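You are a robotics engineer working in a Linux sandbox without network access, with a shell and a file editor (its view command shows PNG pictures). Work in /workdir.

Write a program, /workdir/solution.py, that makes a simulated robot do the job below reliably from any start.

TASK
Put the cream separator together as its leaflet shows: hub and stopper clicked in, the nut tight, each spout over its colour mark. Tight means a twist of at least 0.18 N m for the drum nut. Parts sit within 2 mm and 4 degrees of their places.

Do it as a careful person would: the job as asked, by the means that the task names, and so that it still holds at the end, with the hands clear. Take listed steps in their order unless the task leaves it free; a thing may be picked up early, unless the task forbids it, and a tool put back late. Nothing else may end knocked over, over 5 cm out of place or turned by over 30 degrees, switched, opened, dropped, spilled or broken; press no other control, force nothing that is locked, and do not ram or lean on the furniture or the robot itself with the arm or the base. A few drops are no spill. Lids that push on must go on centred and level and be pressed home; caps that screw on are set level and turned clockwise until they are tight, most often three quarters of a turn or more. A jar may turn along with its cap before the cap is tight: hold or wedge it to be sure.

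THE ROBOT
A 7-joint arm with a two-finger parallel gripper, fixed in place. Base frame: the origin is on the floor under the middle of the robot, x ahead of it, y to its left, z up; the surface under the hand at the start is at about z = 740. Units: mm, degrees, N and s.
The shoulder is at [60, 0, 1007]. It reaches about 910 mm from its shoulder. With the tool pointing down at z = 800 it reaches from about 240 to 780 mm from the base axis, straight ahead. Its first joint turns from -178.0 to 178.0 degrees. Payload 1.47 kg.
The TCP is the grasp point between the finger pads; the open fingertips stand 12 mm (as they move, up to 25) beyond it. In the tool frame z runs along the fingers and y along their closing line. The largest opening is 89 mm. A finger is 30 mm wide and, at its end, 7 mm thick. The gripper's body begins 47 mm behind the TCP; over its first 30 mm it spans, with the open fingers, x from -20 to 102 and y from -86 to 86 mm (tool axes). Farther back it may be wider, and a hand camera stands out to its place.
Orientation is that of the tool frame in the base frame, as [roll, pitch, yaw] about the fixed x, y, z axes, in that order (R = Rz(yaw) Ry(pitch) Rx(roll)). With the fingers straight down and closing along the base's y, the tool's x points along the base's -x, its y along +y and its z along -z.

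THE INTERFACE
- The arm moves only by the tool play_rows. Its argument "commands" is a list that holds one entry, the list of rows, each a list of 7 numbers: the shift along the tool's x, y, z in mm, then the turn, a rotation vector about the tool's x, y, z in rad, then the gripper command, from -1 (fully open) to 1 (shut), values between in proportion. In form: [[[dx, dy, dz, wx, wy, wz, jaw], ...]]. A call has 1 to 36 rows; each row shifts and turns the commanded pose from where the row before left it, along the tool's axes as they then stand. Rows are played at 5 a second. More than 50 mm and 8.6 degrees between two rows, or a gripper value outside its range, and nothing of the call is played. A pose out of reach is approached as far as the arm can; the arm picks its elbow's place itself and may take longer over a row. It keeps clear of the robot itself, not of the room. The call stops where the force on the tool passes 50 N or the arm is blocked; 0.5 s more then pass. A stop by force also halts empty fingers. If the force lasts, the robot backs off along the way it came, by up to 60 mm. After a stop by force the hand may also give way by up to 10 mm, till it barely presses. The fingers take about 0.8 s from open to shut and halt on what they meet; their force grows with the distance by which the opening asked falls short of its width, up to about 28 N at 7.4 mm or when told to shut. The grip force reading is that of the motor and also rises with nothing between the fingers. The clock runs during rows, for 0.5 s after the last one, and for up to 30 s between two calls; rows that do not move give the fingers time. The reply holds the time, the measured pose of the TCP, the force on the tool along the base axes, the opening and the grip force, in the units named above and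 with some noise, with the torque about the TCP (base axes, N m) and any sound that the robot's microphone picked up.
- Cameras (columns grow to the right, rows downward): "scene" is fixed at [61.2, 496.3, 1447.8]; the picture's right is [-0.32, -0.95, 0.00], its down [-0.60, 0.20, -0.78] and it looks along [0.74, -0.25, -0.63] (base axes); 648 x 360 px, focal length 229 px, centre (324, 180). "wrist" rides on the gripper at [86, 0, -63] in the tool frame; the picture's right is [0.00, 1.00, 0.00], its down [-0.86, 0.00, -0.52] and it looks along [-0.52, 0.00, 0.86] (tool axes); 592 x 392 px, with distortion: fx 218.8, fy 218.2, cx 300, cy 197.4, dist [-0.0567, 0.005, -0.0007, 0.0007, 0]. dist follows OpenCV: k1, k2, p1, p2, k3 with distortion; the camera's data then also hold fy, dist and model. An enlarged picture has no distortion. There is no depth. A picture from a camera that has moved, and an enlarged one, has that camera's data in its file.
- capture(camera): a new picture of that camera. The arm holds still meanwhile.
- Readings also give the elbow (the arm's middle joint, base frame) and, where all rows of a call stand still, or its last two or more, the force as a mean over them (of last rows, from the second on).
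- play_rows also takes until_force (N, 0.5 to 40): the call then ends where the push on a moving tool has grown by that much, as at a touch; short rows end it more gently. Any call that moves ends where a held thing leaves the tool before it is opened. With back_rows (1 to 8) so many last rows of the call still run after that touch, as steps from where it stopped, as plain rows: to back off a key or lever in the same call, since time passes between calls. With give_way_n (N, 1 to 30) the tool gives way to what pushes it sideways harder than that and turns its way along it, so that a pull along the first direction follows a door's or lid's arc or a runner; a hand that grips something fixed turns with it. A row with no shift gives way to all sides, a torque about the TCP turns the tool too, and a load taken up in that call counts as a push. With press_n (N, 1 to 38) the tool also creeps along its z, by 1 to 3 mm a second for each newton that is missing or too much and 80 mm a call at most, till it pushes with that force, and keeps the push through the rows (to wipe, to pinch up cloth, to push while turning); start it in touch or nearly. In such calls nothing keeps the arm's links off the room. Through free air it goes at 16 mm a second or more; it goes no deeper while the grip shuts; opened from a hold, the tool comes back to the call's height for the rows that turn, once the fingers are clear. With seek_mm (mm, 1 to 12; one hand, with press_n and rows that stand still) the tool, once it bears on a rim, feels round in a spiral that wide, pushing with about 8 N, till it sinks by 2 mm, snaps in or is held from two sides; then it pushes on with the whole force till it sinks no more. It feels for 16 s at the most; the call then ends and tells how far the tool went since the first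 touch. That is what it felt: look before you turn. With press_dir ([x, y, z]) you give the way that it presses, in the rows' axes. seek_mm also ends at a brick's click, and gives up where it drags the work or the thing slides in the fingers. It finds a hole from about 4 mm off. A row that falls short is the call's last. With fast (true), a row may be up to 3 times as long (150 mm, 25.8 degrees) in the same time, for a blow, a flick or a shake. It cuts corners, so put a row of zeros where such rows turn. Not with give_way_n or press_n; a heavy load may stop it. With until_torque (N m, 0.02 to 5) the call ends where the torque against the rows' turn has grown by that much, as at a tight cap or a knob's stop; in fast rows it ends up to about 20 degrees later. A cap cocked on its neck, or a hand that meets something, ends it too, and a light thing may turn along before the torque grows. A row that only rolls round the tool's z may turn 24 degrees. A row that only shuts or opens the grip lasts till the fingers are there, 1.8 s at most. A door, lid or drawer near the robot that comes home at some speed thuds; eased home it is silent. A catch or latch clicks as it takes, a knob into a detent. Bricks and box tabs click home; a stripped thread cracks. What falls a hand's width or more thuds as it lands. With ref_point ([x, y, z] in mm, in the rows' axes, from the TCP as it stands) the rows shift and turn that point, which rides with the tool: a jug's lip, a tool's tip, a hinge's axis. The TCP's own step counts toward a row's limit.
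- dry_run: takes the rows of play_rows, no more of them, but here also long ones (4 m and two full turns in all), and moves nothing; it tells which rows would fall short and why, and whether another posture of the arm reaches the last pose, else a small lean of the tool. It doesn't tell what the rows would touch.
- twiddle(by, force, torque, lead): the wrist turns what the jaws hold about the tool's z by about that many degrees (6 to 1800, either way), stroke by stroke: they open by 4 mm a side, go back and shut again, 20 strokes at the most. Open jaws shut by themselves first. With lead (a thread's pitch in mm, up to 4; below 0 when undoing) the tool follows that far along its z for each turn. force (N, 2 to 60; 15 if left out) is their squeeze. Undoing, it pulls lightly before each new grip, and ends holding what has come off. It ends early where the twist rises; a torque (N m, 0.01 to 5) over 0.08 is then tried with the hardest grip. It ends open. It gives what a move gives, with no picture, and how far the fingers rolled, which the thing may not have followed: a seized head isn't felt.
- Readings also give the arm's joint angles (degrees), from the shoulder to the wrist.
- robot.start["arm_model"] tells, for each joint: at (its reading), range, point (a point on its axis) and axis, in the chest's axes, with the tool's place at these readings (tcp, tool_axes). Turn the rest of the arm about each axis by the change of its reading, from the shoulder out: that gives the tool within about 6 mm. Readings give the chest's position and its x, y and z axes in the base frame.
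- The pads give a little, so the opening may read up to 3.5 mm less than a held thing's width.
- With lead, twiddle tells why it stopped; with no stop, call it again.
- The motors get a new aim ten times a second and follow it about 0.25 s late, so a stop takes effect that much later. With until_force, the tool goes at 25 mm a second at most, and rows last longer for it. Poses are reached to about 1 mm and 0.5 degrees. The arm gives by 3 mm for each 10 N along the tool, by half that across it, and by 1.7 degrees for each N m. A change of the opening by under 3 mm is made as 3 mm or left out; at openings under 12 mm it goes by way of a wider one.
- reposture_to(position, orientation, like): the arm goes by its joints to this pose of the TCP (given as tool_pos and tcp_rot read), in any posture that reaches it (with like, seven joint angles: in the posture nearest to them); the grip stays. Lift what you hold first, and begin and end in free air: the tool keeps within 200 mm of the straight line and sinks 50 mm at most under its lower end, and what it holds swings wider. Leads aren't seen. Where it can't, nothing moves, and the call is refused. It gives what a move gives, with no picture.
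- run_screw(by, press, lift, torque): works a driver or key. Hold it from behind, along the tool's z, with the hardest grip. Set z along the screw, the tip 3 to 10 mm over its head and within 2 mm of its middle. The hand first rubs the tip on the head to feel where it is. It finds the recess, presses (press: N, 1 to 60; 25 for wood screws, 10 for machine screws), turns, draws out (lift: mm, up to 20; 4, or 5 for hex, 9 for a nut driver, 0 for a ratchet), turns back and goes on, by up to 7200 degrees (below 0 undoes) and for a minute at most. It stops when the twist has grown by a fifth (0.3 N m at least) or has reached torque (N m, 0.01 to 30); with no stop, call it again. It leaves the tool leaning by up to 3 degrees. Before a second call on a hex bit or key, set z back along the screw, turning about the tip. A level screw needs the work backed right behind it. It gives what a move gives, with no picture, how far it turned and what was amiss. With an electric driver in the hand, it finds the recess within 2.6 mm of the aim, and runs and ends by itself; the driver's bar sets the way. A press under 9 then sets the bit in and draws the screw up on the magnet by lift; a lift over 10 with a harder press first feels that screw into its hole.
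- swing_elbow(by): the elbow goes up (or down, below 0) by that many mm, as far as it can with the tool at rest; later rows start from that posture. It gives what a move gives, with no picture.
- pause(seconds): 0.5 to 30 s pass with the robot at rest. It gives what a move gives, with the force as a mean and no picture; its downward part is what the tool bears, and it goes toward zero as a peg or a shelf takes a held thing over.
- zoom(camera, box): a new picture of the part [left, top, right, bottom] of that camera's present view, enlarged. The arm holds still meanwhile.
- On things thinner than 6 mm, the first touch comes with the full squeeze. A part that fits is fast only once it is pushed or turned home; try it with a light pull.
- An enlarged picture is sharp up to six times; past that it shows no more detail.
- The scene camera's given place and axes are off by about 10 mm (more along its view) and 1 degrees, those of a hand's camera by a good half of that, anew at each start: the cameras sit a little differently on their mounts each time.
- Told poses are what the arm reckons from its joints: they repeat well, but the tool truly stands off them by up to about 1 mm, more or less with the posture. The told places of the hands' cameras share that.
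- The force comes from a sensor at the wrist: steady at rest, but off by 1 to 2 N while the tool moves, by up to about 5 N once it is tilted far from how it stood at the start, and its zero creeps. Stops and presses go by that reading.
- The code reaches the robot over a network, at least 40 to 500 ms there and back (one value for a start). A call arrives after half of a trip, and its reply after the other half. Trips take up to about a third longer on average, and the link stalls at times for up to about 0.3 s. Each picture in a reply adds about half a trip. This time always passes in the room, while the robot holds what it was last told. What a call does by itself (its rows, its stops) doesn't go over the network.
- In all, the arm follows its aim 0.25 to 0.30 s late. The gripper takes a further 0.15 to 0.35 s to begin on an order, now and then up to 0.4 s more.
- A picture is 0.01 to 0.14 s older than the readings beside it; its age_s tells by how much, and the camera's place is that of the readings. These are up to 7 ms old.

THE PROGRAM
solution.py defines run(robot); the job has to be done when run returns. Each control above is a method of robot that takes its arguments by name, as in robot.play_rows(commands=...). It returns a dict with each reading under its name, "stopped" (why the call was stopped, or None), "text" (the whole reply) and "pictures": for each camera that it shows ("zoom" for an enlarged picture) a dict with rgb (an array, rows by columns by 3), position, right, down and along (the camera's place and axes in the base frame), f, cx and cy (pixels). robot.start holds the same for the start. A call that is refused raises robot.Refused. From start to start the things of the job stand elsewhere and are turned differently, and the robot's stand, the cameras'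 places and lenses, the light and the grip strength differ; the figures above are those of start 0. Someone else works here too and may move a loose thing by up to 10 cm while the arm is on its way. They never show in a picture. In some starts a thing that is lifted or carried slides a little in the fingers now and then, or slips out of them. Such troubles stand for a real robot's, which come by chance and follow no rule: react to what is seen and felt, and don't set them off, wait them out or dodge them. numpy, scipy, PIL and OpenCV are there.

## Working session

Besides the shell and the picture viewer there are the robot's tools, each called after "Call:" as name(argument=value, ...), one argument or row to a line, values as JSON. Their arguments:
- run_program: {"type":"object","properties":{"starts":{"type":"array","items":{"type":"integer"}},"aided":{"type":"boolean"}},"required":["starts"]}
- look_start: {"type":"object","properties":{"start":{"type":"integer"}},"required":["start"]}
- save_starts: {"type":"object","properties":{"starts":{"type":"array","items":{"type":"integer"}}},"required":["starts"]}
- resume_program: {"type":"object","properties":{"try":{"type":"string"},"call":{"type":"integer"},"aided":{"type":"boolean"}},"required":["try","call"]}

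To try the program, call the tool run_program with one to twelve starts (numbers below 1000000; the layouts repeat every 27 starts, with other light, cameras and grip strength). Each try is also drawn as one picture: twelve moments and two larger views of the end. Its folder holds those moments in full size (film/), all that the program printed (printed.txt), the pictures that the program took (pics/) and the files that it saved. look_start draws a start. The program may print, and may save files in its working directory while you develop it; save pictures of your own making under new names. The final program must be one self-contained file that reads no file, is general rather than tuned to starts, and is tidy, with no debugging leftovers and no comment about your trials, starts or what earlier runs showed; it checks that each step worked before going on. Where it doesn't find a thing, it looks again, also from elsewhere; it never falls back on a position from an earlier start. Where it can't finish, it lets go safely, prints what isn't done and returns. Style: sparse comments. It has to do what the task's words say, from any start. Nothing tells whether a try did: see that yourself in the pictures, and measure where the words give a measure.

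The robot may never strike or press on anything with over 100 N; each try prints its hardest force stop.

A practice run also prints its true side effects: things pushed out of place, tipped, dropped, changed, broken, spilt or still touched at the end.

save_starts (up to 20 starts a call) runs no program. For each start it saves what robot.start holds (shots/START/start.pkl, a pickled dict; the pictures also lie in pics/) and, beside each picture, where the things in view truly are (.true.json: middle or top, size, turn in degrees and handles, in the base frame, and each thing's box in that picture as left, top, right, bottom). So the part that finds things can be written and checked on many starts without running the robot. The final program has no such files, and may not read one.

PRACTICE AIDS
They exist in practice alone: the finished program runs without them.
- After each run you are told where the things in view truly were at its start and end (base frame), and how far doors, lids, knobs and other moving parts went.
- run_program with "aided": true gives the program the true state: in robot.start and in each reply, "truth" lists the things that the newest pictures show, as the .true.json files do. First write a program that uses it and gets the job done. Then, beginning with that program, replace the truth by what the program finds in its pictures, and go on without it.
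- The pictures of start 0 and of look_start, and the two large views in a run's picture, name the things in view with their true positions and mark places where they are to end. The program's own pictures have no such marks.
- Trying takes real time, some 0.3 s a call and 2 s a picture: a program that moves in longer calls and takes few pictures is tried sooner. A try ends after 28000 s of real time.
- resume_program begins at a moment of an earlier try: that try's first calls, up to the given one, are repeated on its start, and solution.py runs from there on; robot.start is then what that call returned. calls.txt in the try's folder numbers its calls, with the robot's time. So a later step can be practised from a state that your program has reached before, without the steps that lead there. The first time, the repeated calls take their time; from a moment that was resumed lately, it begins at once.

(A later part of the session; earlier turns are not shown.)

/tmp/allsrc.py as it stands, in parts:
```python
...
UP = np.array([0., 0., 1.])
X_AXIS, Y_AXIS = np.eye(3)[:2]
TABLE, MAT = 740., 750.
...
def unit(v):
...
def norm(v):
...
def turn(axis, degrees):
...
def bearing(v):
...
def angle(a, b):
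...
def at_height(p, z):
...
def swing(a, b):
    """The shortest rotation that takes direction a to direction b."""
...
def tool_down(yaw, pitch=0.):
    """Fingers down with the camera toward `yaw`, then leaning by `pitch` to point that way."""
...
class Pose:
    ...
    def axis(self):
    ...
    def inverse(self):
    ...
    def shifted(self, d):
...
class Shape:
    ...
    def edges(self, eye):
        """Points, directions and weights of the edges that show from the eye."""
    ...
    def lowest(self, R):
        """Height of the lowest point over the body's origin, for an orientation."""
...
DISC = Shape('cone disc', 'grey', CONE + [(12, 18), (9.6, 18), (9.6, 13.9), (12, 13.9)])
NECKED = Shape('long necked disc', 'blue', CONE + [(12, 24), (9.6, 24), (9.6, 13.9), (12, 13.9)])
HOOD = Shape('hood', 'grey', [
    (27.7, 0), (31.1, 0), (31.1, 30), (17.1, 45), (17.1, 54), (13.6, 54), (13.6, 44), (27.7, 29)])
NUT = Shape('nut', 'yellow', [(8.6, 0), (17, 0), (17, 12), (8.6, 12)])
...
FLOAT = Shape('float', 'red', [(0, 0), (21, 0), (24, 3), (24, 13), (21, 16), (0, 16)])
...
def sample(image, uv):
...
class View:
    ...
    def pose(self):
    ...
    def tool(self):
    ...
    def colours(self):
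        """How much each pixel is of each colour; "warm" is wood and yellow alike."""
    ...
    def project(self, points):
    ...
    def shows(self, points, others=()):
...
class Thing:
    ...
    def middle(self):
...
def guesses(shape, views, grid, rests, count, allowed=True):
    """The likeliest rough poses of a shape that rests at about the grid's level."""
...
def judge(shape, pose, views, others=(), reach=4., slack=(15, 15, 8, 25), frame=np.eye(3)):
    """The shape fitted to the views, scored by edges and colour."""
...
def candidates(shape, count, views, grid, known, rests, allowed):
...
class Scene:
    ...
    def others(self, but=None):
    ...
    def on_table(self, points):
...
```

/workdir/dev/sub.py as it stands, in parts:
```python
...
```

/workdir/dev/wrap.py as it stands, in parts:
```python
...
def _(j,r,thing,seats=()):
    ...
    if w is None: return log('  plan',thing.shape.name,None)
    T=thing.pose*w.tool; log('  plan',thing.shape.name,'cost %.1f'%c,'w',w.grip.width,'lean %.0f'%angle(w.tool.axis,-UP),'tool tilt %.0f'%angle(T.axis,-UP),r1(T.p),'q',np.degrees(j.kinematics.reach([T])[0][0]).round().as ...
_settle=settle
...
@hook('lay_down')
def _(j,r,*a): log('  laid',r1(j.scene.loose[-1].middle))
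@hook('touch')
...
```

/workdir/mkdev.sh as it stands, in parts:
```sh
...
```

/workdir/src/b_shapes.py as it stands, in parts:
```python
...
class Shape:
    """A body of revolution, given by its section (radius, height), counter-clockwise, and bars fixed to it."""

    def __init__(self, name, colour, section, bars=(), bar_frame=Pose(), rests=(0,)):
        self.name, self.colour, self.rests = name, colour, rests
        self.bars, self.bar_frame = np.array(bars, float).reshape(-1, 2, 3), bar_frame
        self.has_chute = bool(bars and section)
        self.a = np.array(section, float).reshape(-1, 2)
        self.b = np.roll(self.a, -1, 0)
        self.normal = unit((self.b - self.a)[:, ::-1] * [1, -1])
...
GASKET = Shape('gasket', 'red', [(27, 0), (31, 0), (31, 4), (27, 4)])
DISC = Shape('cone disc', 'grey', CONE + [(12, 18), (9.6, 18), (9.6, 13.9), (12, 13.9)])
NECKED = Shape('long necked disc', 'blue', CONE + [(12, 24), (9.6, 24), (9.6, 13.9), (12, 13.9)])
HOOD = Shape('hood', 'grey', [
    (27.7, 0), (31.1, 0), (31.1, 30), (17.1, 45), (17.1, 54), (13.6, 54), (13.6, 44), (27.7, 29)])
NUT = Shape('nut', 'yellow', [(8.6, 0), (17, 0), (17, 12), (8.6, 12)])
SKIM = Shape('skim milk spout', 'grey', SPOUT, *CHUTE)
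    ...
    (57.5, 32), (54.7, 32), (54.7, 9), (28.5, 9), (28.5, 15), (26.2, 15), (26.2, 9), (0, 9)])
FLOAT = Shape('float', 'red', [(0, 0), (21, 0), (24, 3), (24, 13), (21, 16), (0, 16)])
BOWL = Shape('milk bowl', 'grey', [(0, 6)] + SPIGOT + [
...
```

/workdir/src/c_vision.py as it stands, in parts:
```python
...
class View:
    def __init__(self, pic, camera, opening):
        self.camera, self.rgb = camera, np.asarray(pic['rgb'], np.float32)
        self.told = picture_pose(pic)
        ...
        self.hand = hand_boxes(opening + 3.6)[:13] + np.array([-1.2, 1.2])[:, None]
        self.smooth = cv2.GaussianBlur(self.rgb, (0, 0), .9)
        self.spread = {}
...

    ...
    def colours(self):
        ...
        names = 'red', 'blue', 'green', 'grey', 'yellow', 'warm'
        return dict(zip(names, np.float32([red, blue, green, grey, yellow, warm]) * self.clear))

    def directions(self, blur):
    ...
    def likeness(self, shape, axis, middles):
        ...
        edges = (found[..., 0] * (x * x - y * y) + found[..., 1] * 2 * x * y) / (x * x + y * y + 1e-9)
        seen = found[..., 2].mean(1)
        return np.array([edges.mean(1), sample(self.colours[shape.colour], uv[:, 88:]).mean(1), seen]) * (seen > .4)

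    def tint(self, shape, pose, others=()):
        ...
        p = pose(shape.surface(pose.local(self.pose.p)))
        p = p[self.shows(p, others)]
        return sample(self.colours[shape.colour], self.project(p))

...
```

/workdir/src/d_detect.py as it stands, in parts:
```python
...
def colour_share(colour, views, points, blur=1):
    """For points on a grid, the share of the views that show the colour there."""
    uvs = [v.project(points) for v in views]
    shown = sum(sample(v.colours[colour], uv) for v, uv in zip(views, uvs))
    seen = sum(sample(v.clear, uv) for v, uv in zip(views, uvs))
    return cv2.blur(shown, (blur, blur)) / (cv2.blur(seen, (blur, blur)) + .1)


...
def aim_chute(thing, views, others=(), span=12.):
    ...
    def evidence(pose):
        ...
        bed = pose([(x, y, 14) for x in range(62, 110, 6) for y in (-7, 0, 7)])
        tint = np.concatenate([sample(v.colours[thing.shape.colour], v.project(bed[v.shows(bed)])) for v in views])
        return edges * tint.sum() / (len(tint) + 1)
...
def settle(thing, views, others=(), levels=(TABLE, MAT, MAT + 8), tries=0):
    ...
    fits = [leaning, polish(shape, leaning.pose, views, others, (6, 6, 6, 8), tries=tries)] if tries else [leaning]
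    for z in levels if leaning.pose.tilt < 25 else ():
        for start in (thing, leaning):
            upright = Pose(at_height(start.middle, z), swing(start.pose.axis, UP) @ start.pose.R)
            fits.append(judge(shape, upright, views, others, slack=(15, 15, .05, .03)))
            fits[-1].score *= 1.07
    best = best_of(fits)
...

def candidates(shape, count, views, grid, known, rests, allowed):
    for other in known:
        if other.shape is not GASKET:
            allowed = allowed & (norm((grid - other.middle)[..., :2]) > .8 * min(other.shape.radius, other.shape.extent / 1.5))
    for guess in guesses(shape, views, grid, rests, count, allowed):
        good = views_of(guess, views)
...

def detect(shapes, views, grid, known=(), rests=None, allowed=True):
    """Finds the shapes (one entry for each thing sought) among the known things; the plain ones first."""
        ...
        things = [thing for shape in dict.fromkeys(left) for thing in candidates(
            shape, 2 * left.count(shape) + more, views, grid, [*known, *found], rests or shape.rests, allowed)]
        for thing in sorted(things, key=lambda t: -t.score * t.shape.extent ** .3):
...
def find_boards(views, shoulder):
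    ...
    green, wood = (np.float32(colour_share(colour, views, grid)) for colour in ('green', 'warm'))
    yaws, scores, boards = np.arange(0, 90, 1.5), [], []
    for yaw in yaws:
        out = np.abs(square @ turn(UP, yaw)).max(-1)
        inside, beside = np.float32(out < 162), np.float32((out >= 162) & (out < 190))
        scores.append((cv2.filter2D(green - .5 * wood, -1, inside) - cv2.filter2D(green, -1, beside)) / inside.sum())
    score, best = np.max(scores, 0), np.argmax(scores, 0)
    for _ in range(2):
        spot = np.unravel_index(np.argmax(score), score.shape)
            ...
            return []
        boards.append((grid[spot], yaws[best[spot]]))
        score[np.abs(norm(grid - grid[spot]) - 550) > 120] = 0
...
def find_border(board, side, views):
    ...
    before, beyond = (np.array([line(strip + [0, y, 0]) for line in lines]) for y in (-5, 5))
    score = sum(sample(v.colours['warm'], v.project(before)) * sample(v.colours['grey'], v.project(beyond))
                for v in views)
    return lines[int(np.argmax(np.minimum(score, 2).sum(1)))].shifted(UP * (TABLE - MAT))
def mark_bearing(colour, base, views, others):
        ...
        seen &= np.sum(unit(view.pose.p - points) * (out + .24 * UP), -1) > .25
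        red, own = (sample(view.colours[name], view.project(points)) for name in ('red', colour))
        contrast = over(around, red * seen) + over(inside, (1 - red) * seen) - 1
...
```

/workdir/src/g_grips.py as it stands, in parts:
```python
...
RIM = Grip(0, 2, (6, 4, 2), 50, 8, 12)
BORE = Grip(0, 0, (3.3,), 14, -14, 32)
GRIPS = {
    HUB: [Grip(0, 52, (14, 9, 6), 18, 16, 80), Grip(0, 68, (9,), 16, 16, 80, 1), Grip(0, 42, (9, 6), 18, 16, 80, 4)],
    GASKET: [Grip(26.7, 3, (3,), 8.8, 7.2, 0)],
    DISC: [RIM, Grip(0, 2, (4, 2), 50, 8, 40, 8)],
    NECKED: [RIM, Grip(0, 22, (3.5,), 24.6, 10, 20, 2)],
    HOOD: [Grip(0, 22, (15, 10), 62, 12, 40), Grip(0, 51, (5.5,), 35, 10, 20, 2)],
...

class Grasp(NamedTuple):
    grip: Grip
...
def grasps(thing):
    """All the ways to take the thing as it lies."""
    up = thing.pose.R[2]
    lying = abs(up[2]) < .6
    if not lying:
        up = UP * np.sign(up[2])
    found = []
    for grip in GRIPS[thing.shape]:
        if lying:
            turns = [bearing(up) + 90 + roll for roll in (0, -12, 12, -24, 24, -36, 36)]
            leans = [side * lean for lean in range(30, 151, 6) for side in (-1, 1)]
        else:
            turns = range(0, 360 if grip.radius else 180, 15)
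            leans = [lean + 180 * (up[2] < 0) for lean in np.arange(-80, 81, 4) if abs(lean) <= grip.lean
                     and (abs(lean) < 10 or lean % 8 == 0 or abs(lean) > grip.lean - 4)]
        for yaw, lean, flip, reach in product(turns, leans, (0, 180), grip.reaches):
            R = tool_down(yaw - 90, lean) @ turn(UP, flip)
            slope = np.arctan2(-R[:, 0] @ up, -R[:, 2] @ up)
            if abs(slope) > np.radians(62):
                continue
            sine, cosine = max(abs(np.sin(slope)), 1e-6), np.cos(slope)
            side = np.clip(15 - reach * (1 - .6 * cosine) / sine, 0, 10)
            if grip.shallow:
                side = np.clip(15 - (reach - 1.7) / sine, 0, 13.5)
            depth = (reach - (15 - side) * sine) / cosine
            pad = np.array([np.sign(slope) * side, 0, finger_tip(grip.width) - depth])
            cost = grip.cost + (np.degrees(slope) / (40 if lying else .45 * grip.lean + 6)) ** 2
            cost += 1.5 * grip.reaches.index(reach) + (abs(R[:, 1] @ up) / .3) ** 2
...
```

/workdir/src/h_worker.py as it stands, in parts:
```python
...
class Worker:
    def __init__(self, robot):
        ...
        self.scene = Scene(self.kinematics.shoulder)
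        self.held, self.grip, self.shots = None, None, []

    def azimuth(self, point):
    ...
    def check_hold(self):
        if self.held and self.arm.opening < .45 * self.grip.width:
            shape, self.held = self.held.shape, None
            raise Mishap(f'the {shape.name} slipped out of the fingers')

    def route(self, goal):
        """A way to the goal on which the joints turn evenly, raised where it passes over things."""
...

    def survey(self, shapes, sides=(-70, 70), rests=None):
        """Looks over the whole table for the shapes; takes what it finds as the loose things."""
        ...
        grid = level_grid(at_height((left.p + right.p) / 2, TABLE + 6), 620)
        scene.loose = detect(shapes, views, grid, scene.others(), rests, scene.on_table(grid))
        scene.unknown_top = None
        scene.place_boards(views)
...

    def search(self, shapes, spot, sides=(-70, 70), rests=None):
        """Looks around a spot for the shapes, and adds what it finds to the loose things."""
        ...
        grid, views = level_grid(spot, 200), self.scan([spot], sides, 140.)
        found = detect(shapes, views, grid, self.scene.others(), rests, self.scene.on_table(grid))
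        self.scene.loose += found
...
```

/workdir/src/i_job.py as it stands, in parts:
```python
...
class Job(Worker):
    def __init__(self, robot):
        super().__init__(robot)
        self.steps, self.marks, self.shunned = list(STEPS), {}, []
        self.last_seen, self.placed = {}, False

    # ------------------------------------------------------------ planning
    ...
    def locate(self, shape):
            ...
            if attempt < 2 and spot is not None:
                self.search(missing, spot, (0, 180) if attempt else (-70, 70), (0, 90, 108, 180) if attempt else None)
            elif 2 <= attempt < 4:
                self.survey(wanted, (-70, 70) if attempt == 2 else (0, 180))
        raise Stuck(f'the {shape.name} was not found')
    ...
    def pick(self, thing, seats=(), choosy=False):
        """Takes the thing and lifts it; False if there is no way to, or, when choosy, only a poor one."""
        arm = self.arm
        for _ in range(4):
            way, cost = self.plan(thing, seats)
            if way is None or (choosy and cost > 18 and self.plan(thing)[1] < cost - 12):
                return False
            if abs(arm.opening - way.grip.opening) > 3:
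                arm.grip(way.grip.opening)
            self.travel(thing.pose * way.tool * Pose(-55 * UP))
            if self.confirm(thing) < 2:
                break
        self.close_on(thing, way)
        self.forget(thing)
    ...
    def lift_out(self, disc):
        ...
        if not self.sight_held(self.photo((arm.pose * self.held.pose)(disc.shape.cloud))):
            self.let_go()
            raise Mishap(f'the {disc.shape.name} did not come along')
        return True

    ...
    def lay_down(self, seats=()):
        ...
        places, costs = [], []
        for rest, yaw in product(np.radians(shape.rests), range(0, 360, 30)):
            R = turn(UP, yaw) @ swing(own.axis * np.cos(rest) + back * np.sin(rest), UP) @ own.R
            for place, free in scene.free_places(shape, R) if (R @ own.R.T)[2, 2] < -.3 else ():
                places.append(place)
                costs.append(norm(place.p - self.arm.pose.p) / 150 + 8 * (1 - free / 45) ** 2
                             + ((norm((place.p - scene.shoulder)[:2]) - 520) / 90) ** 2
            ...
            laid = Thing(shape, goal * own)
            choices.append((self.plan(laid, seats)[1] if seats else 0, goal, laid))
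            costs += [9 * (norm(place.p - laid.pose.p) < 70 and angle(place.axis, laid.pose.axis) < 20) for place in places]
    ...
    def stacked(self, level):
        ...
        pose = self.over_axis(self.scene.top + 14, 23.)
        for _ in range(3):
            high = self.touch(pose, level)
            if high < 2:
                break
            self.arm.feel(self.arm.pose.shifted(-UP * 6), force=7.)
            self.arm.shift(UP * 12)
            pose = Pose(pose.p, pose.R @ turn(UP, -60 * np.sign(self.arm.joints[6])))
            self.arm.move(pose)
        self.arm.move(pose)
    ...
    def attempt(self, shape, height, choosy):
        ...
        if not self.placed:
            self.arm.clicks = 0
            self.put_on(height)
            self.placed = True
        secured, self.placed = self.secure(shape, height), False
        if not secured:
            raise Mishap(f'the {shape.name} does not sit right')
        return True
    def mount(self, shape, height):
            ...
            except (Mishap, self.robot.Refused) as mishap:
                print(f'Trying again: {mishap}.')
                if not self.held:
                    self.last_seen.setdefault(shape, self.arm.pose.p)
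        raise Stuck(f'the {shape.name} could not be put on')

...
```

```bash
cd /workdir && cat > /tmp/e2.py <<'EOF'
from sub import sub
sub('c',"self.camera, self.rgb = camera, np.asarray(pic['rgb'], np.float32)","self.camera, self.rgb = camera, pic['rgb']")
sub('c',"cv2.GaussianBlur(self.rgb, (0, 0), .9)","cv2.GaussianBlur(np.float32(self.rgb), (0, 0), .9)")
sub('c','''        return dict(zip(names, np.float32([red, blue, green, grey, yellow, warm]) * self.clear))
''','''        return dict(zip(names, np.uint8(255 * self.clear * [red, blue, green, grey, yellow, warm])))

    def colour(self, name, points):
        return sample(self.colours[name], self.project(points)) / 255
''')
sub('c','''        seen = found[..., 2].mean(1)
        return np.array([edges.mean(1), sample(self.colours[shape.colour], uv[:, 88:]).mean(1), seen]) * (seen > .4)''','''        seen, tint = found[..., 2].mean(1), sample(self.colours[shape.colour], uv[:, 88:]).mean(1) / 255
        return np.array([edges.mean(1), tint, seen]) * (seen > .4)''')
sub('c','''        p = p[self.shows(p, others)]
        return sample(self.colours[shape.colour], self.project(p))''','''        return self.colour(shape.colour, p[self.shows(p, others)])''')
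sub('d','''    uvs = [v.project(points) for v in views]
    shown = sum(sample(v.colours[colour], uv) for v, uv in zip(views, uvs))
    seen = sum(sample(v.clear, uv) for v, uv in zip(views, uvs))
''','''    shown = sum(v.colour(colour, points) for v in views)
    seen = sum(sample(v.clear, v.project(points)) for v in views)
''')
sub('d',"sample(v.colours[thing.shape.colour], v.project(bed[v.shows(bed)]))","v.colour(thing.shape.colour, bed[v.shows(bed)])")
sub('d','''    score = sum(sample(v.colours['warm'], v.project(before)) * sample(v.colours['grey'], v.project(beyond))
                for v in views)''','''    score = sum(v.colour('warm', before) * v.colour('grey', beyond) for v in views)''')
sub('d',"(sample(view.colours[name], view.project(points)) for name in ('red', colour))","view.colour('red', points), view.colour(colour, points)")
sub('d','''    yaws, scores, boards = np.arange(0, 90, 1.5), [], []
    for yaw in yaws:''','''    score, yaws, boards = np.zeros(green.shape), np.zeros(green.shape), []
    for yaw in np.arange(0, 90, 1.5):''')
sub('d','''        scores.append((cv2.filter2D(green - .5 * wood, -1, inside) - cv2.filter2D(green, -1, beside)) / inside.sum())
    score, best = np.max(scores, 0), np.argmax(scores, 0)
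''','''        match = (cv2.filter2D(green - .5 * wood, -1, inside) - cv2.filter2D(green, -1, beside)) / inside.sum()
        score, yaws = np.maximum(score, match), np.where(match > score, yaw, yaws)
''')
sub('d',"yaws[best[spot]]","yaws[spot]")
EOF
./py /tmp/e2.py && ./py /tmp/mem.py
```

```text
import 93.3203125
[40, 42, 44, 46, 48, 50, 52, 54, 56, 58, 60, 62, 64, 66, 69, 72, 75, 78] (393, 592, 3) uint8
loaded 176.6875 111.41015625
views 176.6875 167.47265625
boards 236.296875 229.6484375 1.5090651512145996
detect 12 339.55078125 330.94921875 63.42495012283325 [[2], [2, 3], [1, 2], [2], [2]]
```

```bash
cd /workdir && dev/lg 055_start10 0 130 | cut -c1-170 | head -50; cat >> /tmp/mem.py <<'EOF'
for t in f: print(t.shape.name,r1(t.middle),round(t.score,2))
EOF
./py /tmp/mem.py | tail -13
```

```text
[78] camera [2.2,-2.0,4.1] [0.1,0.6,-0.2] base [557.6,31.0,739.8] err [0.6,-2.0,-0.1] tilt 0.0/0
[79] register [86.2,0.1,-63.1] [0.1,-0.9,-0.1] [-0.11 0.01 0.05]
[115] tower True 0.24 [557.8,31.3,739.8] err [0.8,-1.7,-0.1] tilt 0.0/0
[115] survey; boards [([539.8,304.8],-95.8),([484.4,-293.5],-84.0)] screens [[-0.5,234.4],[14.9,297.4],[303.4,-25.1]]
[115] milk bowl [552.4,-246.4,783.0] 0.66 err [0.4,-1.4,-0.0] tilt 0.0/0
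[115] skim milk spout [380.1,-204.5,771.0] 0.74 err [0.4,-1.6,-0.0] tilt 0.0/0 yaw 1.0
[115] cream spout [393.0,-355.9,771.0] 0.73 err [0.1,-1.3,-0.0] tilt 0.0/0 yaw -1.0
[115] float chamber [660.0,439.8,764.9] 0.68 err [1.0,-1.2,-1.1] tilt 0.1/0
[115] stopper [610.6,-426.5,760.5] 0.70 no truth
[115] float [670.8,-382.7,753.7] 0.75 err [0.8,-1.7,-0.3] tilt 14.3/17
[115] hub [626.4,170.3,790.0] 0.59 err [0.4,-0.7,0.0] tilt 0.0/0
[115] cone disc [516.6,177.3,767.0] 0.70 err [0.6,-0.7,-0.0] tilt 0.0/0
[115] hood [669.4,257.4,777.0] 0.62 err [0.4,-0.6,0.0] tilt 0.0/0
[115] cone disc [401.6,478.0,753.6] 0.62 err [0.6,-0.0,-2.4] tilt 17.2/16
[115] gasket [425.4,273.4,760.0] 0.58 err [0.4,-0.6,-0.0] tilt 0.0/0
[115] cone disc [484.1,263.3,759.0] 0.58 err [1.1,-0.7,-0.0] tilt 0.0/0
[115] cone disc [580.5,251.5,759.0] 0.58 err [0.5,-0.5,-0.0] tilt 0.0/0
[115] long necked disc [434.2,358.9,770.0] 0.55 err [0.2,-1.1,0.0] tilt 0.0/0
[115] nut [399.0,160.2,755.0] 0.60 err [1.0,-0.8,-1.0] tilt 2.1/0
[115] cone disc [515.9,482.1,755.9] 0.49 err [0.9,-0.9,-1.1] tilt 22.3/19
[115] plan hub cost 0.7 w 18 lean 16 tool tilt 16 [627.4,166.4,816.1]
[119] confirm hub moved 0.4 0.77 err [0.2,-1.0,-0.1] tilt 0.6/0
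[123] gripped w 18.0 reach 14 short 0.2
[126] held 0.61 shift [0.7,-0.1,-0.4] turn 0.7 err [0.7,-0.3,0.9] tilt 0.8/1
[126] tower True 0.61 [557.5,30.9,739.8] err [0.5,-2.1,-0.1] tilt 0.0/0
[128] held 0.69 shift [-0.2,0.0,0.1] turn 0.4 err [0.7,-0.8,0.5] tilt 0.2/1
[128] tower True 0.69 [557.6,30.9,739.8] err [0.6,-2.1,-0.1] tilt 0.0/0
[130] lowered True [[0.2,0.4,2.1]] F [-0.5,0.2,0.5] w 18.0
detect 12 339.4140625 330.859375 68.20910501480103 [[2], [2, 3], [1, 2], [2], [2]]
cone disc [516.3, 176.9, 767.0] 0.71
float chamber [665.5, 461.5, 756.0] 0.52
nut [397.8, 160.7, 753.9] 0.74
cone disc [483.5, 265.2, 757.3] 0.63
hub [626.1, 168.8, 790.0] 0.51
hood [669.1, 256.2, 777.0] 0.53
gasket [422.4, 282.9, 752.0] 0.57
cone disc [580.5, 252.5, 758.1] 0.58
long necked disc [431.2, 370.9, 762.0] 0.49
cone disc [708.9, 524.4, 749.0] 0.4
skim milk spout [380.3, -204.3, 771.9] 0.34
cone disc [579.0, 243.0, 767.0] 0.4
```

```bash
cd /workdir && cat > /tmp/e3.py <<'EOF'
from sub import sub
sub('b','''    """A body of revolution, given by its section (radius, height), counter-clockwise, and bars fixed to it."""

    def __init__(self, name, colour, section, bars=(), bar_frame=Pose(), rests=(0,)):
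        self.name, self.colour, self.rests = name, colour, rests
''','''    """A body of revolution, given by its section (radius, height), counter-clockwise, and bars fixed to it.

    `rests` are the tilts at which it usually lies, `falls` those at which it may also lie after a fall.
    """

    def __init__(self, name, colour, section, bars=(), bar_frame=Pose(), rests=(0,), falls=()):
        self.name, self.colour, self.rests, self.falls = name, colour, rests, falls
''')
sub('b',"(9.6, 18), (9.6, 13.9), (12, 13.9)])","(9.6, 18), (9.6, 13.9), (12, 13.9)], falls=(130, 180))")
sub('b',"(9.6, 24), (9.6, 13.9), (12, 13.9)])","(9.6, 24), (9.6, 13.9), (12, 13.9)], falls=(122, 180))")
sub('b',"(13.6, 44), (27.7, 29)])","(13.6, 44), (27.7, 29)], falls=(90, 180))")
sub('b',"(17, 12), (8.6, 12)])","(17, 12), (8.6, 12)], falls=(90,))")
sub('b',"(21, 16), (0, 16)])","(21, 16), (0, 16)], falls=(90,))")
sub('d','''    for z in levels if leaning.pose.tilt < 25 else ():
        for start in (thing, leaning):
            upright = Pose(at_height(start.middle, z), swing(start.pose.axis, UP) @ start.pose.R)
            fits.append(judge(shape, upright, views, others, slack=(15, 15, .05, .03)))
''','''    for z in levels if abs(leaning.pose.axis[2]) > .9 else ():
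        for start in (thing, leaning):
            R = swing(start.pose.axis, UP * np.sign(leaning.pose.axis[2])) @ start.pose.R
            level = Pose(at_height(start.middle, z - shape.lowest(R)), R)
            fits.append(judge(shape, level, views, others, slack=(15, 15, .05, .03)))
''')
sub('d','''def candidates(shape, count, views, grid, known, rests, allowed):
''','''def candidates(shape, count, views, grid, known, fallen, allowed):
    rests = shape.rests + shape.falls * fallen
''')
sub('d',"for guess in guesses(shape, views, grid, rests, count, allowed):","for guess in guesses(shape, views, grid, rests, count * (1 + fallen), allowed):")
sub('d',"known=(), rests=None, allowed=True):","known=(), lost=(), allowed=True):")
sub('d',"rests or shape.rests, allowed)]","shape in lost, allowed)]")
sub('h',"def survey(self, shapes, sides=(-70, 70), rests=None):","def survey(self, shapes, sides=(-70, 70), lost=()):")
sub('h',"scene.others(), rests, scene.on_table(grid))\n        scene.unknown","scene.others(), lost, scene.on_table(grid))\n        scene.unknown")
sub('h','''    def search(self, shapes, spot, sides=(-70, 70), rests=None):''','''    def search(self, shapes, spot, sides):''')
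sub('h',"self.scene.others(), rests, self.scene.on_table(grid))","self.scene.others(), shapes, self.scene.on_table(grid))")
sub('i',"self.search(missing, spot, (0, 180) if attempt else (-70, 70), (0, 90, 108, 180) if attempt else None)","self.search(missing, spot, (0, 180) if attempt else (-70, 70))")
sub('i',"self.survey(wanted, (-70, 70) if attempt == 2 else (0, 180))","self.survey(wanted, (-70, 70) if attempt == 2 else (0, 180), missing)")
sub('h','''            shape, self.held = self.held.shape, None
            raise''','''            shape, self.held = self.held.shape, None
            back = (self.last_seen[shape] - self.arm.pose.p) * [1, 1, 0]
            self.last_seen[shape] = self.arm.pose.p + unit(back) * min(norm(back), 80)
            raise''')
sub('h',"        self.held, self.grip, self.shots = None, None, []\n","        self.held, self.grip, self.shots, self.last_seen = None, None, [], {}\n")
sub('i','''        self.steps, self.marks, self.shunned = list(STEPS), {}, []
        self.last_seen, self.placed = {}, False
''','''        self.steps, self.marks, self.shunned, self.placed = list(STEPS), {}, [], False
''')
# grasps
sub('g','''BORE = Grip(0, 0, (3.3,), 14, -14, 32)
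''','''RAISED_RIM = Grip(0, 1.4, (10, 8), 50, 10, 0, 2)
BORE = Grip(0, 0, (3.3,), 14, -14, 32)
''')
sub('g',"DISC: [RIM, Grip(0, 2, (4, 2), 50, 8, 40, 8)],","DISC: [RIM, RAISED_RIM, Grip(0, 2, (4, 2), 50, 8, 40, 8)],")
sub('g',"NECKED: [RIM, Grip","NECKED: [RIM, RAISED_RIM, Grip")
sub('g','''    up = thing.pose.R[2]
    lying = abs(up[2]) < .6
    if not lying:
        up = UP * np.sign(up[2])
    found = []
    for grip in GRIPS[thing.shape]:
        if lying:
            turns = [bearing(up) + 90 + roll for roll in (0, -12, 12, -24, 24, -36, 36)]
            leans = [side * lean for lean in range(30, 151, 6) for side in (-1, 1)]
        else:
            turns = range(0, 360 if grip.radius else 180, 15)
            leans = [lean + 180 * (up[2] < 0) for lean in np.arange(-80, 81, 4) if abs(lean) <= grip.lean
                     and (abs(lean) < 10 or lean % 8 == 0 or abs(lean) > grip.lean - 4)]
        for yaw, lean, flip, reach in product(turns, leans, (0, 180), grip.reaches):
            R = tool_down(yaw - 90, lean) @ turn(UP, flip)
            slope = np.arctan2(-R[:, 0] @ up, -R[:, 2] @ up)
            if abs(slope) > np.radians(62):
                continue
''','''    up = thing.pose.R[2]
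    upright, lying = up[2] > .6, abs(up[2]) <= .6
    if not lying:
        up = UP * np.sign(up[2])
    found = []
    for grip in GRIPS[thing.shape]:
        turns = range(0, 360 if grip.radius else 180, 15)
        if upright:
            leans = [lean for lean in range(-80, 81, 4) if abs(lean) <= grip.lean
                     and (abs(lean) < 10 or lean % 8 == 0 or abs(lean) > grip.lean - 4)]
        elif lying:
            turns = [bearing(up) + 90 + roll for roll in (0, -12, 12, -24, 24, -36, 36)]
            leans = [side * lean for lean in range(30, 151, 6) for side in (-1, 1)]
        else:
            leans = [side * lean for lean in range(112, 141, 4) for side in (-1, 1)]
        for yaw, lean, flip, reach in product(turns, leans, (0, 180), grip.reaches if upright or not grip.shallow else ()):
            R = tool_down(yaw - 90, lean) @ turn(UP, flip)
            slope = np.arctan2(-R[:, 0] @ up, -R[:, 2] @ up)
            if abs(slope) > np.radians(62 if lying else 69):
                continue
            if thing.shape in HALFWAY and not -114 < (-lean if flip else lean) < 139:
                continue
''')
sub('g',"(40 if lying else .45 * grip.lean + 6)","(.45 * grip.lean + 6 if upright else 40)")
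sub('g','''class Grasp(NamedTuple):''','''# A part on its head is first laid down at this tilt, let go from this high; a disc then falls upright.
HALFWAY = {DISC: (60, 18), NECKED: (58, 18), HOOD: (90, 0)}


class Grasp(NamedTuple):''')
sub('g','''1. 8, 5)]''','''xx''',0) if False else None
sub('i','''        for rest, yaw in product(np.radians(shape.rests), range(0, 360, 30)):
            R = turn(UP, yaw) @ swing(own.axis * np.cos(rest) + back * np.sin(rest), UP) @ own.R
            for place, free in scene.free_places(shape, R) if (R @ own.R.T)[2, 2] < -.3 else ():
                places.append(place)
''','''        rests = [(tilt, 0) for tilt in shape.rests]
        if shape in HALFWAY and own.axis[2] > -.6:
            rests.append(HALFWAY[shape])
        for (rest, drop), yaw in product(rests, range(0, 360, 30)):
            R = turn(UP, yaw) @ swing(own.axis * np.cos(np.radians(rest)) + back * np.sin(np.radians(rest)), UP) @ own.R
            for place, free in scene.free_places(shape, R) if (R @ own.R.T)[2, 2] < -.18 else ():
                places.append(place.shifted(UP * drop))
''')
sub('i','''            choices.append((self.plan(laid, seats)[1] if seats else 0, goal, laid))''','''            topples = shape in (DISC, NECKED) and laid.pose.tilt > 30
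            choices.append((self.plan(laid, seats)[1] if seats and not topples else 0, goal, None if topples else laid))''')
sub('i','''        self.let_go()
        scene.loose.append(laid)
''','''        self.let_go()
        scene.loose += [laid] if laid else []
''')
sub('w',"def _(j,r,*a): log('  laid',r1(j.scene.loose[-1].middle))","def _(j,r,*a): log('  laid',r1(j.arm.pose.p),'tool tilt %.0f'%angle(j.arm.pose.axis,-UP))")
EOF
./py /tmp/e3.py && sed -n '/def lay_down/,/def let_go/p' src/i_job.py
cat > /tmp/t.py <<'EOF'
from off import *
j=job('055_start10','state251'); s=j.scene
s.loose=[t for t in s.loose if not(t.shape is DISC and t.middle[0]>500)]
for sh,tilt in (DISC,180),(NECKED,180),(NECKED,122),(HOOD,180),(HOOD,90),(NUT,90),(FLOAT,90):
  for spot in (527,218),(560,400):
    R=turn(Y_AXIS,tilt); t=Thing(sh,Pose(at_height(np.array([*spot,0])-R@sh.middle,750-sh.lowest(R)),R)); s.loose.append(t)
    t0=time.time(); w0,c0=j.plan(t,j.seats(sh,dict(STEPS)[sh])); w,c=j.plan(t); s.loose.remove(t)
    if w is None: print(sh.name,tilt,spot,'none',c0); continue
    T=t.pose*w.tool; print(sh.name,tilt,spot,'direct %.1f'%c0,'cost %.1f'%c,w.grip.width,'beta %.0f'%np.degrees(np.arctan2(w.tool.R[2,0],-w.tool.R[2,2])),'tool tilt %.0f'%angle(T.axis,-UP),np.degrees(j.kinematics.reach([T])[0][0]).round(),'%.0fs'%(time.time()-t0))
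    j.held=Thing(sh,w.tool.inverse()); j.grip=w.grip; put(j,T.shifted(UP*30))
    j.sight_held=lambda v:True; j.photo=lambda p:None; j.check_hold=lambda:None; j.arm.feel=lambda *a,**k:None; j.let_go=lambda:None
    j.travel=lambda g:print('    lay',r1(g.p),'tool tilt %.0f'%angle(g.axis,-UP),'part tilt %.0f'%(g*j.held.pose).tilt,np.degrees(j.kinematics.reach([g])[0][0]).round(),j.kinematics.reach([g])[1].round(1))
    n=len(s.loose)
    try: j.lay_down(j.seats(sh,dict(STEPS)[sh]))
    except Stuck as e: print('   ',e)
    s.loose=s.loose[:n]; j.held=None; print('    %.0fs'%(time.time()-t0))
EOF
./py /tmp/t.py
```

```text
    def lay_down(self, seats=()):
        scene, shape = self.scene, self.held.shape
        self.sight_held(self.photo((self.arm.pose * self.held.pose)(shape.cloud)))
        own, room = self.held.pose, Room(scene)
        back = unit(own.axis * own.axis[2] - UP + 1e-6 * X_AXIS)
        places, costs = [], []
        rests = [(tilt, 0) for tilt in shape.rests]
        if shape in HALFWAY and own.axis[2] > -.6:
            rests.append(HALFWAY[shape])
        for (rest, drop), yaw in product(rests, range(0, 360, 30)):
            R = turn(UP, yaw) @ swing(own.axis * np.cos(np.radians(rest)) + back * np.sin(np.radians(rest)), UP) @ own.R
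            for place, free in scene.free_places(shape, R) if (R @ own.R.T)[2, 2] < -.18 else ():
                places.append(place.shifted(UP * drop))
                costs.append(norm(place.p - self.arm.pose.p) / 150 + 8 * (1 - free / 45) ** 2
                             + ((norm((place.p - scene.shoulder)[:2]) - 520) / 90) ** 2
                             + (rest > 0) * (3 + (wrap(bearing(-place.axis) - self.azimuth(place.p)) / 90) ** 2))
        order = np.argsort(costs)[:1500]
        tool, places, costs = own.inverse(), [places[i] for i in order], np.array(costs)[order]
        choices = []
        while places and len(choices) < 12 and not (choices and choices[-1][0] < 12):
            goal = self.best_seat(None, self.grip, tool, places, room, costs)[0]
            if goal is None:
                break
            laid = Thing(shape, goal * own)
            topples = shape in (DISC, NECKED) and laid.pose.tilt > 30
            choices.append((self.plan(laid, seats)[1] if seats and not topples else 0, goal, None if topples else laid))
            costs += [9 * (norm(place.p - laid.pose.p) < 70 and angle(place.axis, laid.pose.axis) < 20) for place in places]
        if not choices:
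            raise Stuck(f'there is no room to lay down the {shape.name}')
        _, goal, laid = min(choices, key=lambda choice: choice[0])
        self.travel(goal.shifted(UP * 20))
        self.arm.feel(goal.shifted(-UP * 3), force=2.5)
        self.check_hold()
        self.let_go()
        scene.loose += [laid] if laid else []

    def let_go(self):
cone disc 180 (527, 218) direct inf cost 6.5 50 beta 136 tool tilt 44 [ 41.  38.   0.  99. -41.  71. -40.] 5s
    lay [419.1, 244.5, 806.4] tool tilt 76 part tilt 60 [ 62.  42.   0. 108. -55.  93. 155.] [0.8]
    6s
cone disc 180 (560, 400) direct inf cost 3.7 50 beta 136 tool tilt 44 [ 53.  63.   0.  57. -40.  83. -54.] 3s
    lay [419.9, 243.1, 807.7] tool tilt 76 part tilt 60 [ 62.  42.   0. 108. -55.  93. 155.] [0.8]
    4s
long necked disc 180 (527, 218) direct inf cost 3.7 50 beta 136 tool tilt 44 [ 41.  38.   0.  99. -41.  71. -40.] 4s
    lay [418.7, 245.1, 806.7] tool tilt 78 part tilt 58 [ 63.  44.   0. 106. -55.  95. 155.] [0.8]
    5s
long necked disc 180 (560, 400) direct inf cost 3.6 50 beta 136 tool tilt 44 [ 53.  51.   0.  77. -48.  68. -57.] 3s
    lay [418.7, 245.1, 806.7] tool tilt 78 part tilt 58 [ 63.  44.   0. 106. -55.  95. 155.] [0.8]
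    4s
long necked disc 122 (527, 218) none inf
long necked disc 122 (560, 400) none inf
hood 180 (527, 218) direct inf cost 1.6 62 beta 136 tool tilt 44 [ 41.  38.   0.  99. -41.  71. -40.] 4s
    lay [607.2, 183.7, 807.0] tool tilt 46 part tilt 90 [ 33.  52.   0.  72. -37.  86. 136.] [0.]
    13s
hood 180 (560, 400) direct inf cost 2.1 62 beta 136 tool tilt 44 [ 53.  51.   0.  77. -48.  68. -57.] 3s
    lay [607.2, 183.7, 807.0] tool tilt 46 part tilt 90 [ 33.  52.   0.  72. -37.  86. 136.] [0.]
    13s
hood 90 (527, 218) direct 14.1 cost 5.9 35 beta 114 tool tilt 27 [ 28.  21.   0. 124. -50.  28.  69.] 6s
    lay [607.2, 145.1, 823.9] tool tilt 24 part tilt 90 [ 23.  35.   0.  93. -25.  64. 126.] [0.]
    15s
hood 90 (560, 400) direct 11.5 cost 4.5 35 beta 114 tool tilt 24 [ 40.  38.   0.  98. -32.  29.  66.] 5s
    lay [607.2, 145.1, 823.9] tool tilt 24 part tilt 90 [ 23.  35.   0.  93. -25.  64. 126.] [0.]
    15s
nut 90 (527, 218) direct 11.1 cost 8.6 34 beta 108 tool tilt 18 [ 24.  19.   0. 131. -29.  15.  51.] 4s
    there is no room to lay down the nut
    4s
nut 90 (560, 400) direct 9.2 cost 5.3 34 beta 114 tool tilt 27 [ 37.  34.   0. 110. -30.  11.  68.] 5s
    there is no room to lay down the nut
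    5s
float 90 (527, 218) none inf
float 90 (560, 400) direct 3.1 cost 1.2 48 beta 108 tool tilt 22 [ 38.  34.   0. 107.  -7.  17.  46.] 2s
    there is no room to lay down the float
    2s
```

```bash
cd /workdir && cat dev/why.py && ./py - <<'EOF'
from sub import sub
sub('g',"HOOD: (90, 0)}","HOOD: (90, 0), NUT: (90, 0), FLOAT: (90, 0)}")
sub('g',"# A part on its head is first","# An overturned part is first")
EOF
cat > /tmp/t2.py <<'EOF'
from why import *
j=job('055_start10','state251'); s=j.scene
s.loose=[t for t in s.loose if not(t.shape is DISC and t.middle[0]>500)]
sh=NECKED; spot=(560,400)
R=turn(Y_AXIS,122); t=Thing(sh,Pose(at_height(np.array([*spot,0])-R@sh.middle,750-sh.lowest(R)),R)); s.loose.append(t)
print(len(grasps(t))); why(j,t)
EOF
./py /tmp/t2.py
```

```text
from off import *
def why(j,thing,top=6):
    ways,room,cloud=grasps(thing),Room(j.scene,thing),thing.cloud
    sunk=room.clearance(cloud,box_distance)
    print(thing.shape.name,r1(thing.middle),'tilt %.0f az %.0f'%(thing.pose.tilt,wrap(bearing(thing.pose.axis)-j.azimuth(thing.middle))),'clear %.1f'%sunk,'near',[(o.shape.name,on) for o,on in j.in_the_way(thing)])
    sunk=max(sunk,-2)*(sunk<2.5)
    tools=[thing.pose*w.tool for w in ways]; q,costs=j.effort(tools,[t.shifted(UP*50) for t in tools],[t.shifted(-55*t.axis) for t in tools]); rows=[]
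    for i,w in enumerate(ways):
        if not np.isfinite(costs[i]): continue
        g=w.grip; s=tools[i]; t=s.shifted(s.axis*(finger_tip(g.width)-finger_tip(g.opening))); L=j.kinematics.links(q[i])
        gap=room.gaps(t,g.opening,links=L)[0]; own=Room.nearest(cloud,t,hand_boxes(g.opening)); back=min(min(room.gaps(t.shifted(-d*t.axis),g.opening)) for d in (25,55))
        floor=min(room.floor(s,g.width),*(room.floor(t.shifted(-d*t.axis),g.opening) for d in (0,5,10,16))); own2=Room.nearest(cloud,s,hand_boxes(g.width)); gap2=room.gaps(s,g.width)[0]
        f=floor-sunk+(1.6 if g.shallow else .5)
        rows.append((min(gap,f,own-1,back,own2+2.5,gap2+2),'gap %.1f (no arm %.1f, shut %.1f) floor %.1f own %.1f/%.1f back %.1f lean %.0f tilt %.0f w %g h %g reach %g'%(gap,room.gaps(t,g.opening)[0],gap2,floor,own,own2,back,angle(w.tool.axis,-UP),angle(t.axis,-UP),g.width,g.height,w.reach)))
    rows.sort(key=lambda r:-r[0]); print(len(ways),'ways',len(rows),'reachable',sum(r[0]>0 for r in rows),'free')
    for r in rows[:top]: print('  ',r[1])
def plans(j,only=None):
    for t in j.scene.loose:
        if only and t.shape not in only: continue
        h=dict(STEPS)[t.shape]; t0=time.time()
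        if t.shape.has_chute: j.marks.setdefault(t.shape,(j.scene.base.p,j.azimuth(j.scene.base.p)+180+(45 if t.shape is CREAM else -45)))
        seats=[j.seat(t.shape,h)*Pose(R=turn(UP,y)) for y in range(0,360,360 if t.shape.has_chute else 20)]
        o=[]
        for s in (seats,()):
            w,c=j.plan(t,s); o.append('None' if w is None else '%.0f w%g lean %.0f reach %g'%(c,w.grip.width,angle(w.tool.axis,-UP),w.reach))
            if w is not None and c<12: break
        print('  ',t.shape.name,'tilt %.0f'%t.pose.tilt,' | '.join(o),'%.1fs'%(time.time()-t0))
447
long necked disc [560.0, 400.0, 766.5] tilt 122 az -39 clear 0.0 near []
447 ways 163 reachable 0 free
   gap -1.6 (no arm -1.6, shut -1.5) floor 7.8 own 5.1/0.1 back 14.7 lean 96 tilt 28 w 50 h 1.4 reach 8
   gap -1.6 (no arm -1.6, shut -1.5) floor 7.8 own 5.1/0.1 back 14.7 lean 96 tilt 28 w 50 h 1.4 reach 8
   gap -2.0 (no arm -2.0, shut -2.2) floor 7.8 own 5.1/0.1 back 13.6 lean 102 tilt 23 w 50 h 1.4 reach 8
   gap -2.0 (no arm -2.0, shut -2.2) floor 7.8 own 5.1/0.1 back 13.6 lean 102 tilt 23 w 50 h 1.4 reach 8
   gap -2.5 (no arm -2.5, shut -2.8) floor 7.8 own 5.1/0.1 back 12.7 lean 108 tilt 18 w 50 h 1.4 reach 8
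   gap -2.5 (no arm -2.5, shut -2.8) floor 7.8 own 5.1/0.1 back 12.7 lean 108 tilt 18 w 50 h 1.4 reach 8
```

```bash
cd /workdir && cat > /tmp/e4.py <<'EOF'
from sub import sub
sub('i','''                print(f'Trying again: {mishap}.')
                if not self.held:
                    self.last_seen.setdefault(shape, self.arm.pose.p)
''','''                print(f'Trying again: {mishap}.')
''')
sub('i','''            self.arm.clicks = 0
            self.put_on(height)
            self.placed = True
''','''            self.arm.clicks = 0
            try:
                self.put_on(height)
            finally:
                self.placed = not self.held and norm((self.arm.pose.p - self.scene.base.p)[:2]) < shape.radius + 45
''')
sub('i','''        for _ in range(3):
            try:
                if self.held:
                    self.lay_down()
            except (Stuck, Mishap) as trouble:
                print(f'Laying down: {trouble}.')
        self.arm.shift(UP * 60)
''','''        arm = self.arm
        try:
            if self.held:
                self.lay_down()
        except (Stuck, Mishap) as trouble:
            print(f'Setting it down where it is: {trouble}.')
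        if self.held:
            arm.feel(Pose(at_height(arm.pose.p, TABLE), arm.pose.R), step=4.)
            self.let_go()
        arm.shift(UP * 60)
''')
EOF
./py /tmp/e4.py && echo "RESUME='/workdir/runs/055_start10/state251.pkl'
def tweak(j):
    j.steps=j.steps[:3]" > dev/t_res.py && ./mkdev.sh dev/t_res.py
```

```text
(no output)
```

Call:
resume_program(
  try="055_start10",
  call=251,
  aided=true,
)

```text
start 10: the program ran to its end; ended at 1162 s after 153 calls; force stops 0; side effects: none; picture: runs/056_start10/film.png
truly, at the start (base frame, mm): separator housing middle [490.0, 15.0, 790.0], turned -90.0 degrees; rubber gasket middle [425.0, 274.0, 760.0], turned -96.0 degrees; cone disc middle [515.0, 483.0, 757.0], turned -14.0 degrees; cone disc middle [483.0, 264.0, 759.0], turned 27.0 degrees; cone disc middle [580.0, 252.0, 759.0], turned 170.0 degrees; cone disc middle [516.0, 178.0, 767.0], turned -96.0 degrees; cone disc middle [401.0, 478.0, 756.0], turned -75.0 degrees; long necked disc middle [434.0, 360.0, 770.0], turned -96.0 degrees; drum hood middle [669.0, 258.0, 777.0], turned 104.0 degrees; skim milk spout middle [402.0, -219.0, 771.0], turned 54.0 degrees; cream spout middle [391.0, -382.0, 771.0], turned -4.0 degrees; float chamber middle [659.0, 441.0, 766.0], turned 85.0 degrees; hollow float middle [670.0, -381.0, 754.0], turned 86.0 degrees; milk bowl middle [552.0, -245.0, 783.0], turned -84.0 degrees; drum hub middle [626.0, 171.0, 790.0], turned -96.0 degrees; drum nut middle [398.0, 161.0, 756.0], turned -117.0 degrees
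truly, at the end (base frame, mm): separator housing middle [557.0, 33.0, 790.0], turned -91.0 degrees; rubber gasket middle [558.0, 32.0, 834.0], turned -94.0 degrees; cone disc middle [557.0, 33.0, 858.0], turned -7.0 degrees; cone disc middle [558.0, 32.0, 853.0], turned -4.0 degrees; cone disc middle [557.0, 33.0, 848.0], turned 130.0 degrees; cone disc middle [557.0, 33.0, 844.0], turned -34.0 degrees; cone disc middle [557.0, 33.0, 863.0], turned -148.0 degrees; long necked disc middle [557.0, 32.0, 871.0], turned -134.0 degrees; drum hood middle [669.0, 258.0, 777.0], turned 104.0 degrees; skim milk spout middle [402.0, -219.0, 771.0], turned 54.0 degrees; cream spout middle [391.0, -382.0, 771.0], turned -4.0 degrees; float chamber middle [659.0, 441.0, 766.0], turned 85.0 degrees; hollow float middle [670.0, -381.0, 754.0], turned 86.0 degrees; milk bowl middle [552.0, -245.0, 783.0], turned -84.0 degrees; drum hub middle [557.0, 33.0, 864.0], turned -115.0 degrees; drum nut middle [398.0, 161.0, 756.0], turned -117.0 degrees
The cream separator is put together.
```

```bash
cd /workdir && dev/lg 056_start10 | cut -c1-200 | grep -v "tower True"
```

```text
[0] plan cone disc cost 4.2 w 50 lean 12 tool tilt 10 [516.3,487.1,769.2]
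[3] confirm cone disc moved 1.5 0.85 err [0.7,-1.5,-0.5] tilt 19.3/19
[7] gripped w 48.5 reach 4 short 2.5
[9] . play_rows 9 stopped in row 16: the held thing left the tool; the commanded pose is ['heard: thud'] [597.0,151.9,924.9] F [0.3,0.2,-0.7
[9] !! Trying again: the cone disc slipped out of the fingers.
[14] search ['cone disc'] [('cone disc',[761.8,119.9,761.3],'0.58','err [159.8,-2.1,7.3] tilt 124.0/136')]
[14] plan cone disc None
[14] plan cone disc None
[14] !! Trying again: there is no way to take the cone disc.
[18] search ['cone disc'] [('cone disc',[602.3,121.2,753.1],'0.59','err [0.3,-0.8,-0.9] tilt 136.0/136')]
[18] plan cone disc None
[18] plan cone disc cost 14.8 w 50 lean 112 tool tilt 29 [607.7,115.6,777.6]
[22] confirm cone disc moved 0.4 0.64 err [0.7,-0.9,-0.7] tilt 136.2/136
[26] gripped w 48.5 reach 8 short 1.6
[28] held 0.74 shift [-0.4,-0.1,-1.1] turn 3.7 err [1.1,-0.8,-0.3] tilt 132.8/132
[34] laid [607.2,233.5,831.2] tool tilt 48
[39] search ['cone disc'] [('cone disc',[603.0,120.3,754.7],'0.53','err [0.0,-1.7,0.7] tilt 143.2/144')]
[39] plan cone disc None
[39] plan cone disc cost 5.2 w 50 lean 124 tool tilt 22 [603.8,113.9,778.5]
[42] confirm cone disc moved 2.0 0.77 err [0.3,-2.1,-1.2] tilt 141.0/144
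[46] gripped w 49.2 reach 10 short -0.7
[48] held 0.85 shift [0.1,-0.0,-1.0] turn 0.8 err [0.8,-1.0,0.6] tilt 141.6/141
[53] laid [551.6,252.6,811.0] tool tilt 65
[58] search ['cone disc'] [('cone disc',[611.9,166.8,759.0],'0.80','err [0.9,-1.2,0.0] tilt 180.0/180')]
[58] plan cone disc None
[58] plan cone disc cost 7.0 w 50 lean 136 tool tilt 44 [610.3,172.9,785.3]
[63] confirm cone disc moved 0.1 0.76 err [0.9,-1.3,-0.0] tilt 180.0/180
[67] gripped w 48.5 reach 8 short -0.4
[69] held 0.89 shift [-0.2,-0.0,-0.1] turn 0.6 err [0.7,-0.9,0.5] tilt 179.4/180
[74] laid [391.4,290.4,797.4] tool tilt 76
[79] search ['cone disc'] [('cone disc',[418.2,237.5,763.1],'0.63','err [0.2,-0.5,0.1] tilt 12.1/11')]
[79] plan cone disc cost 4.5 w 50 lean 8 tool tilt 9 [420.0,236.2,776.6]
[82] confirm cone disc moved 0.3 0.67 err [0.3,-0.6,0.3] tilt 11.9/11
[86] gripped w 48.5 reach 4 short 1.4
[89] held 0.75 shift [-0.3,-0.3,0.0] turn 0.9 err [0.3,-1.6,-0.4] tilt 1.0/1
[91] held 0.81 shift [0.1,0.0,-0.1] turn 0.2 err [0.7,-1.6,-0.2] tilt 0.4/0
[93] lowered True [[0.8,0.6,3.1]] F [0.3,-0.4,0.0] w 48.5
[101] touch 127.0 -1.0
[102] == MOUNTED cone disc 109 call 102
[102] plan cone disc cost 2.9 w 50 lean 4 tool tilt 21 [398.2,481.7,765.2]
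[105] confirm cone disc moved 2.1 0.90 err [0.6,-0.9,-0.3] tilt 16.5/16
[105] plan cone disc cost 2.7 w 50 lean 4 tool tilt 21 [398.3,481.7,767.4]
[107] confirm cone disc moved 0.1 0.90 err [0.5,-0.9,-0.4] tilt 16.4/16
[111] gripped w 50.0 reach 4 short 0.3
[115] held 0.72 shift [-0.0,0.1,-0.1] turn 0.4 err [0.5,-1.7,-0.1] tilt 0.5/0
[117] held 0.76 shift [0.0,-0.0,0.0] turn 0.3 err [-0.1,-1.8,-0.1] tilt 0.6/0
[119] lowered True [[0.2,-0.4,15.2]] F [-0.2,-0.1,0.4] w 50.0
[127] touch 132.0 -0.2
[128] == MOUNTED cone disc 114 call 128
[128] plan long necked disc cost 0.7 w 50 lean 0 tool tilt 0 [434.2,358.9,776.6]
[132] confirm long necked disc moved 0.3 0.89 err [0.4,-1.3,0.0] tilt 0.0/0
[136] gripped w 49.2 reach 6 short -1.7
[139] held 0.69 shift [0.0,-0.0,-0.0] turn 0.5 err [0.8,-1.3,-0.0] tilt 0.2/0
[141] held 0.69 shift [0.0,0.0,0.0] turn 0.1 err [0.3,-1.4,0.0] tilt 0.2/0
[143] lowered True [[-0.2,0.1,4.7]] F [-0.8,-0.2,2.0] w 49.2
[151] touch 143.0 +0.0
[152] == MOUNTED long necked disc 119 call 152
[152] !! The cream separator is put together.
[153] end,real 1071 s
```

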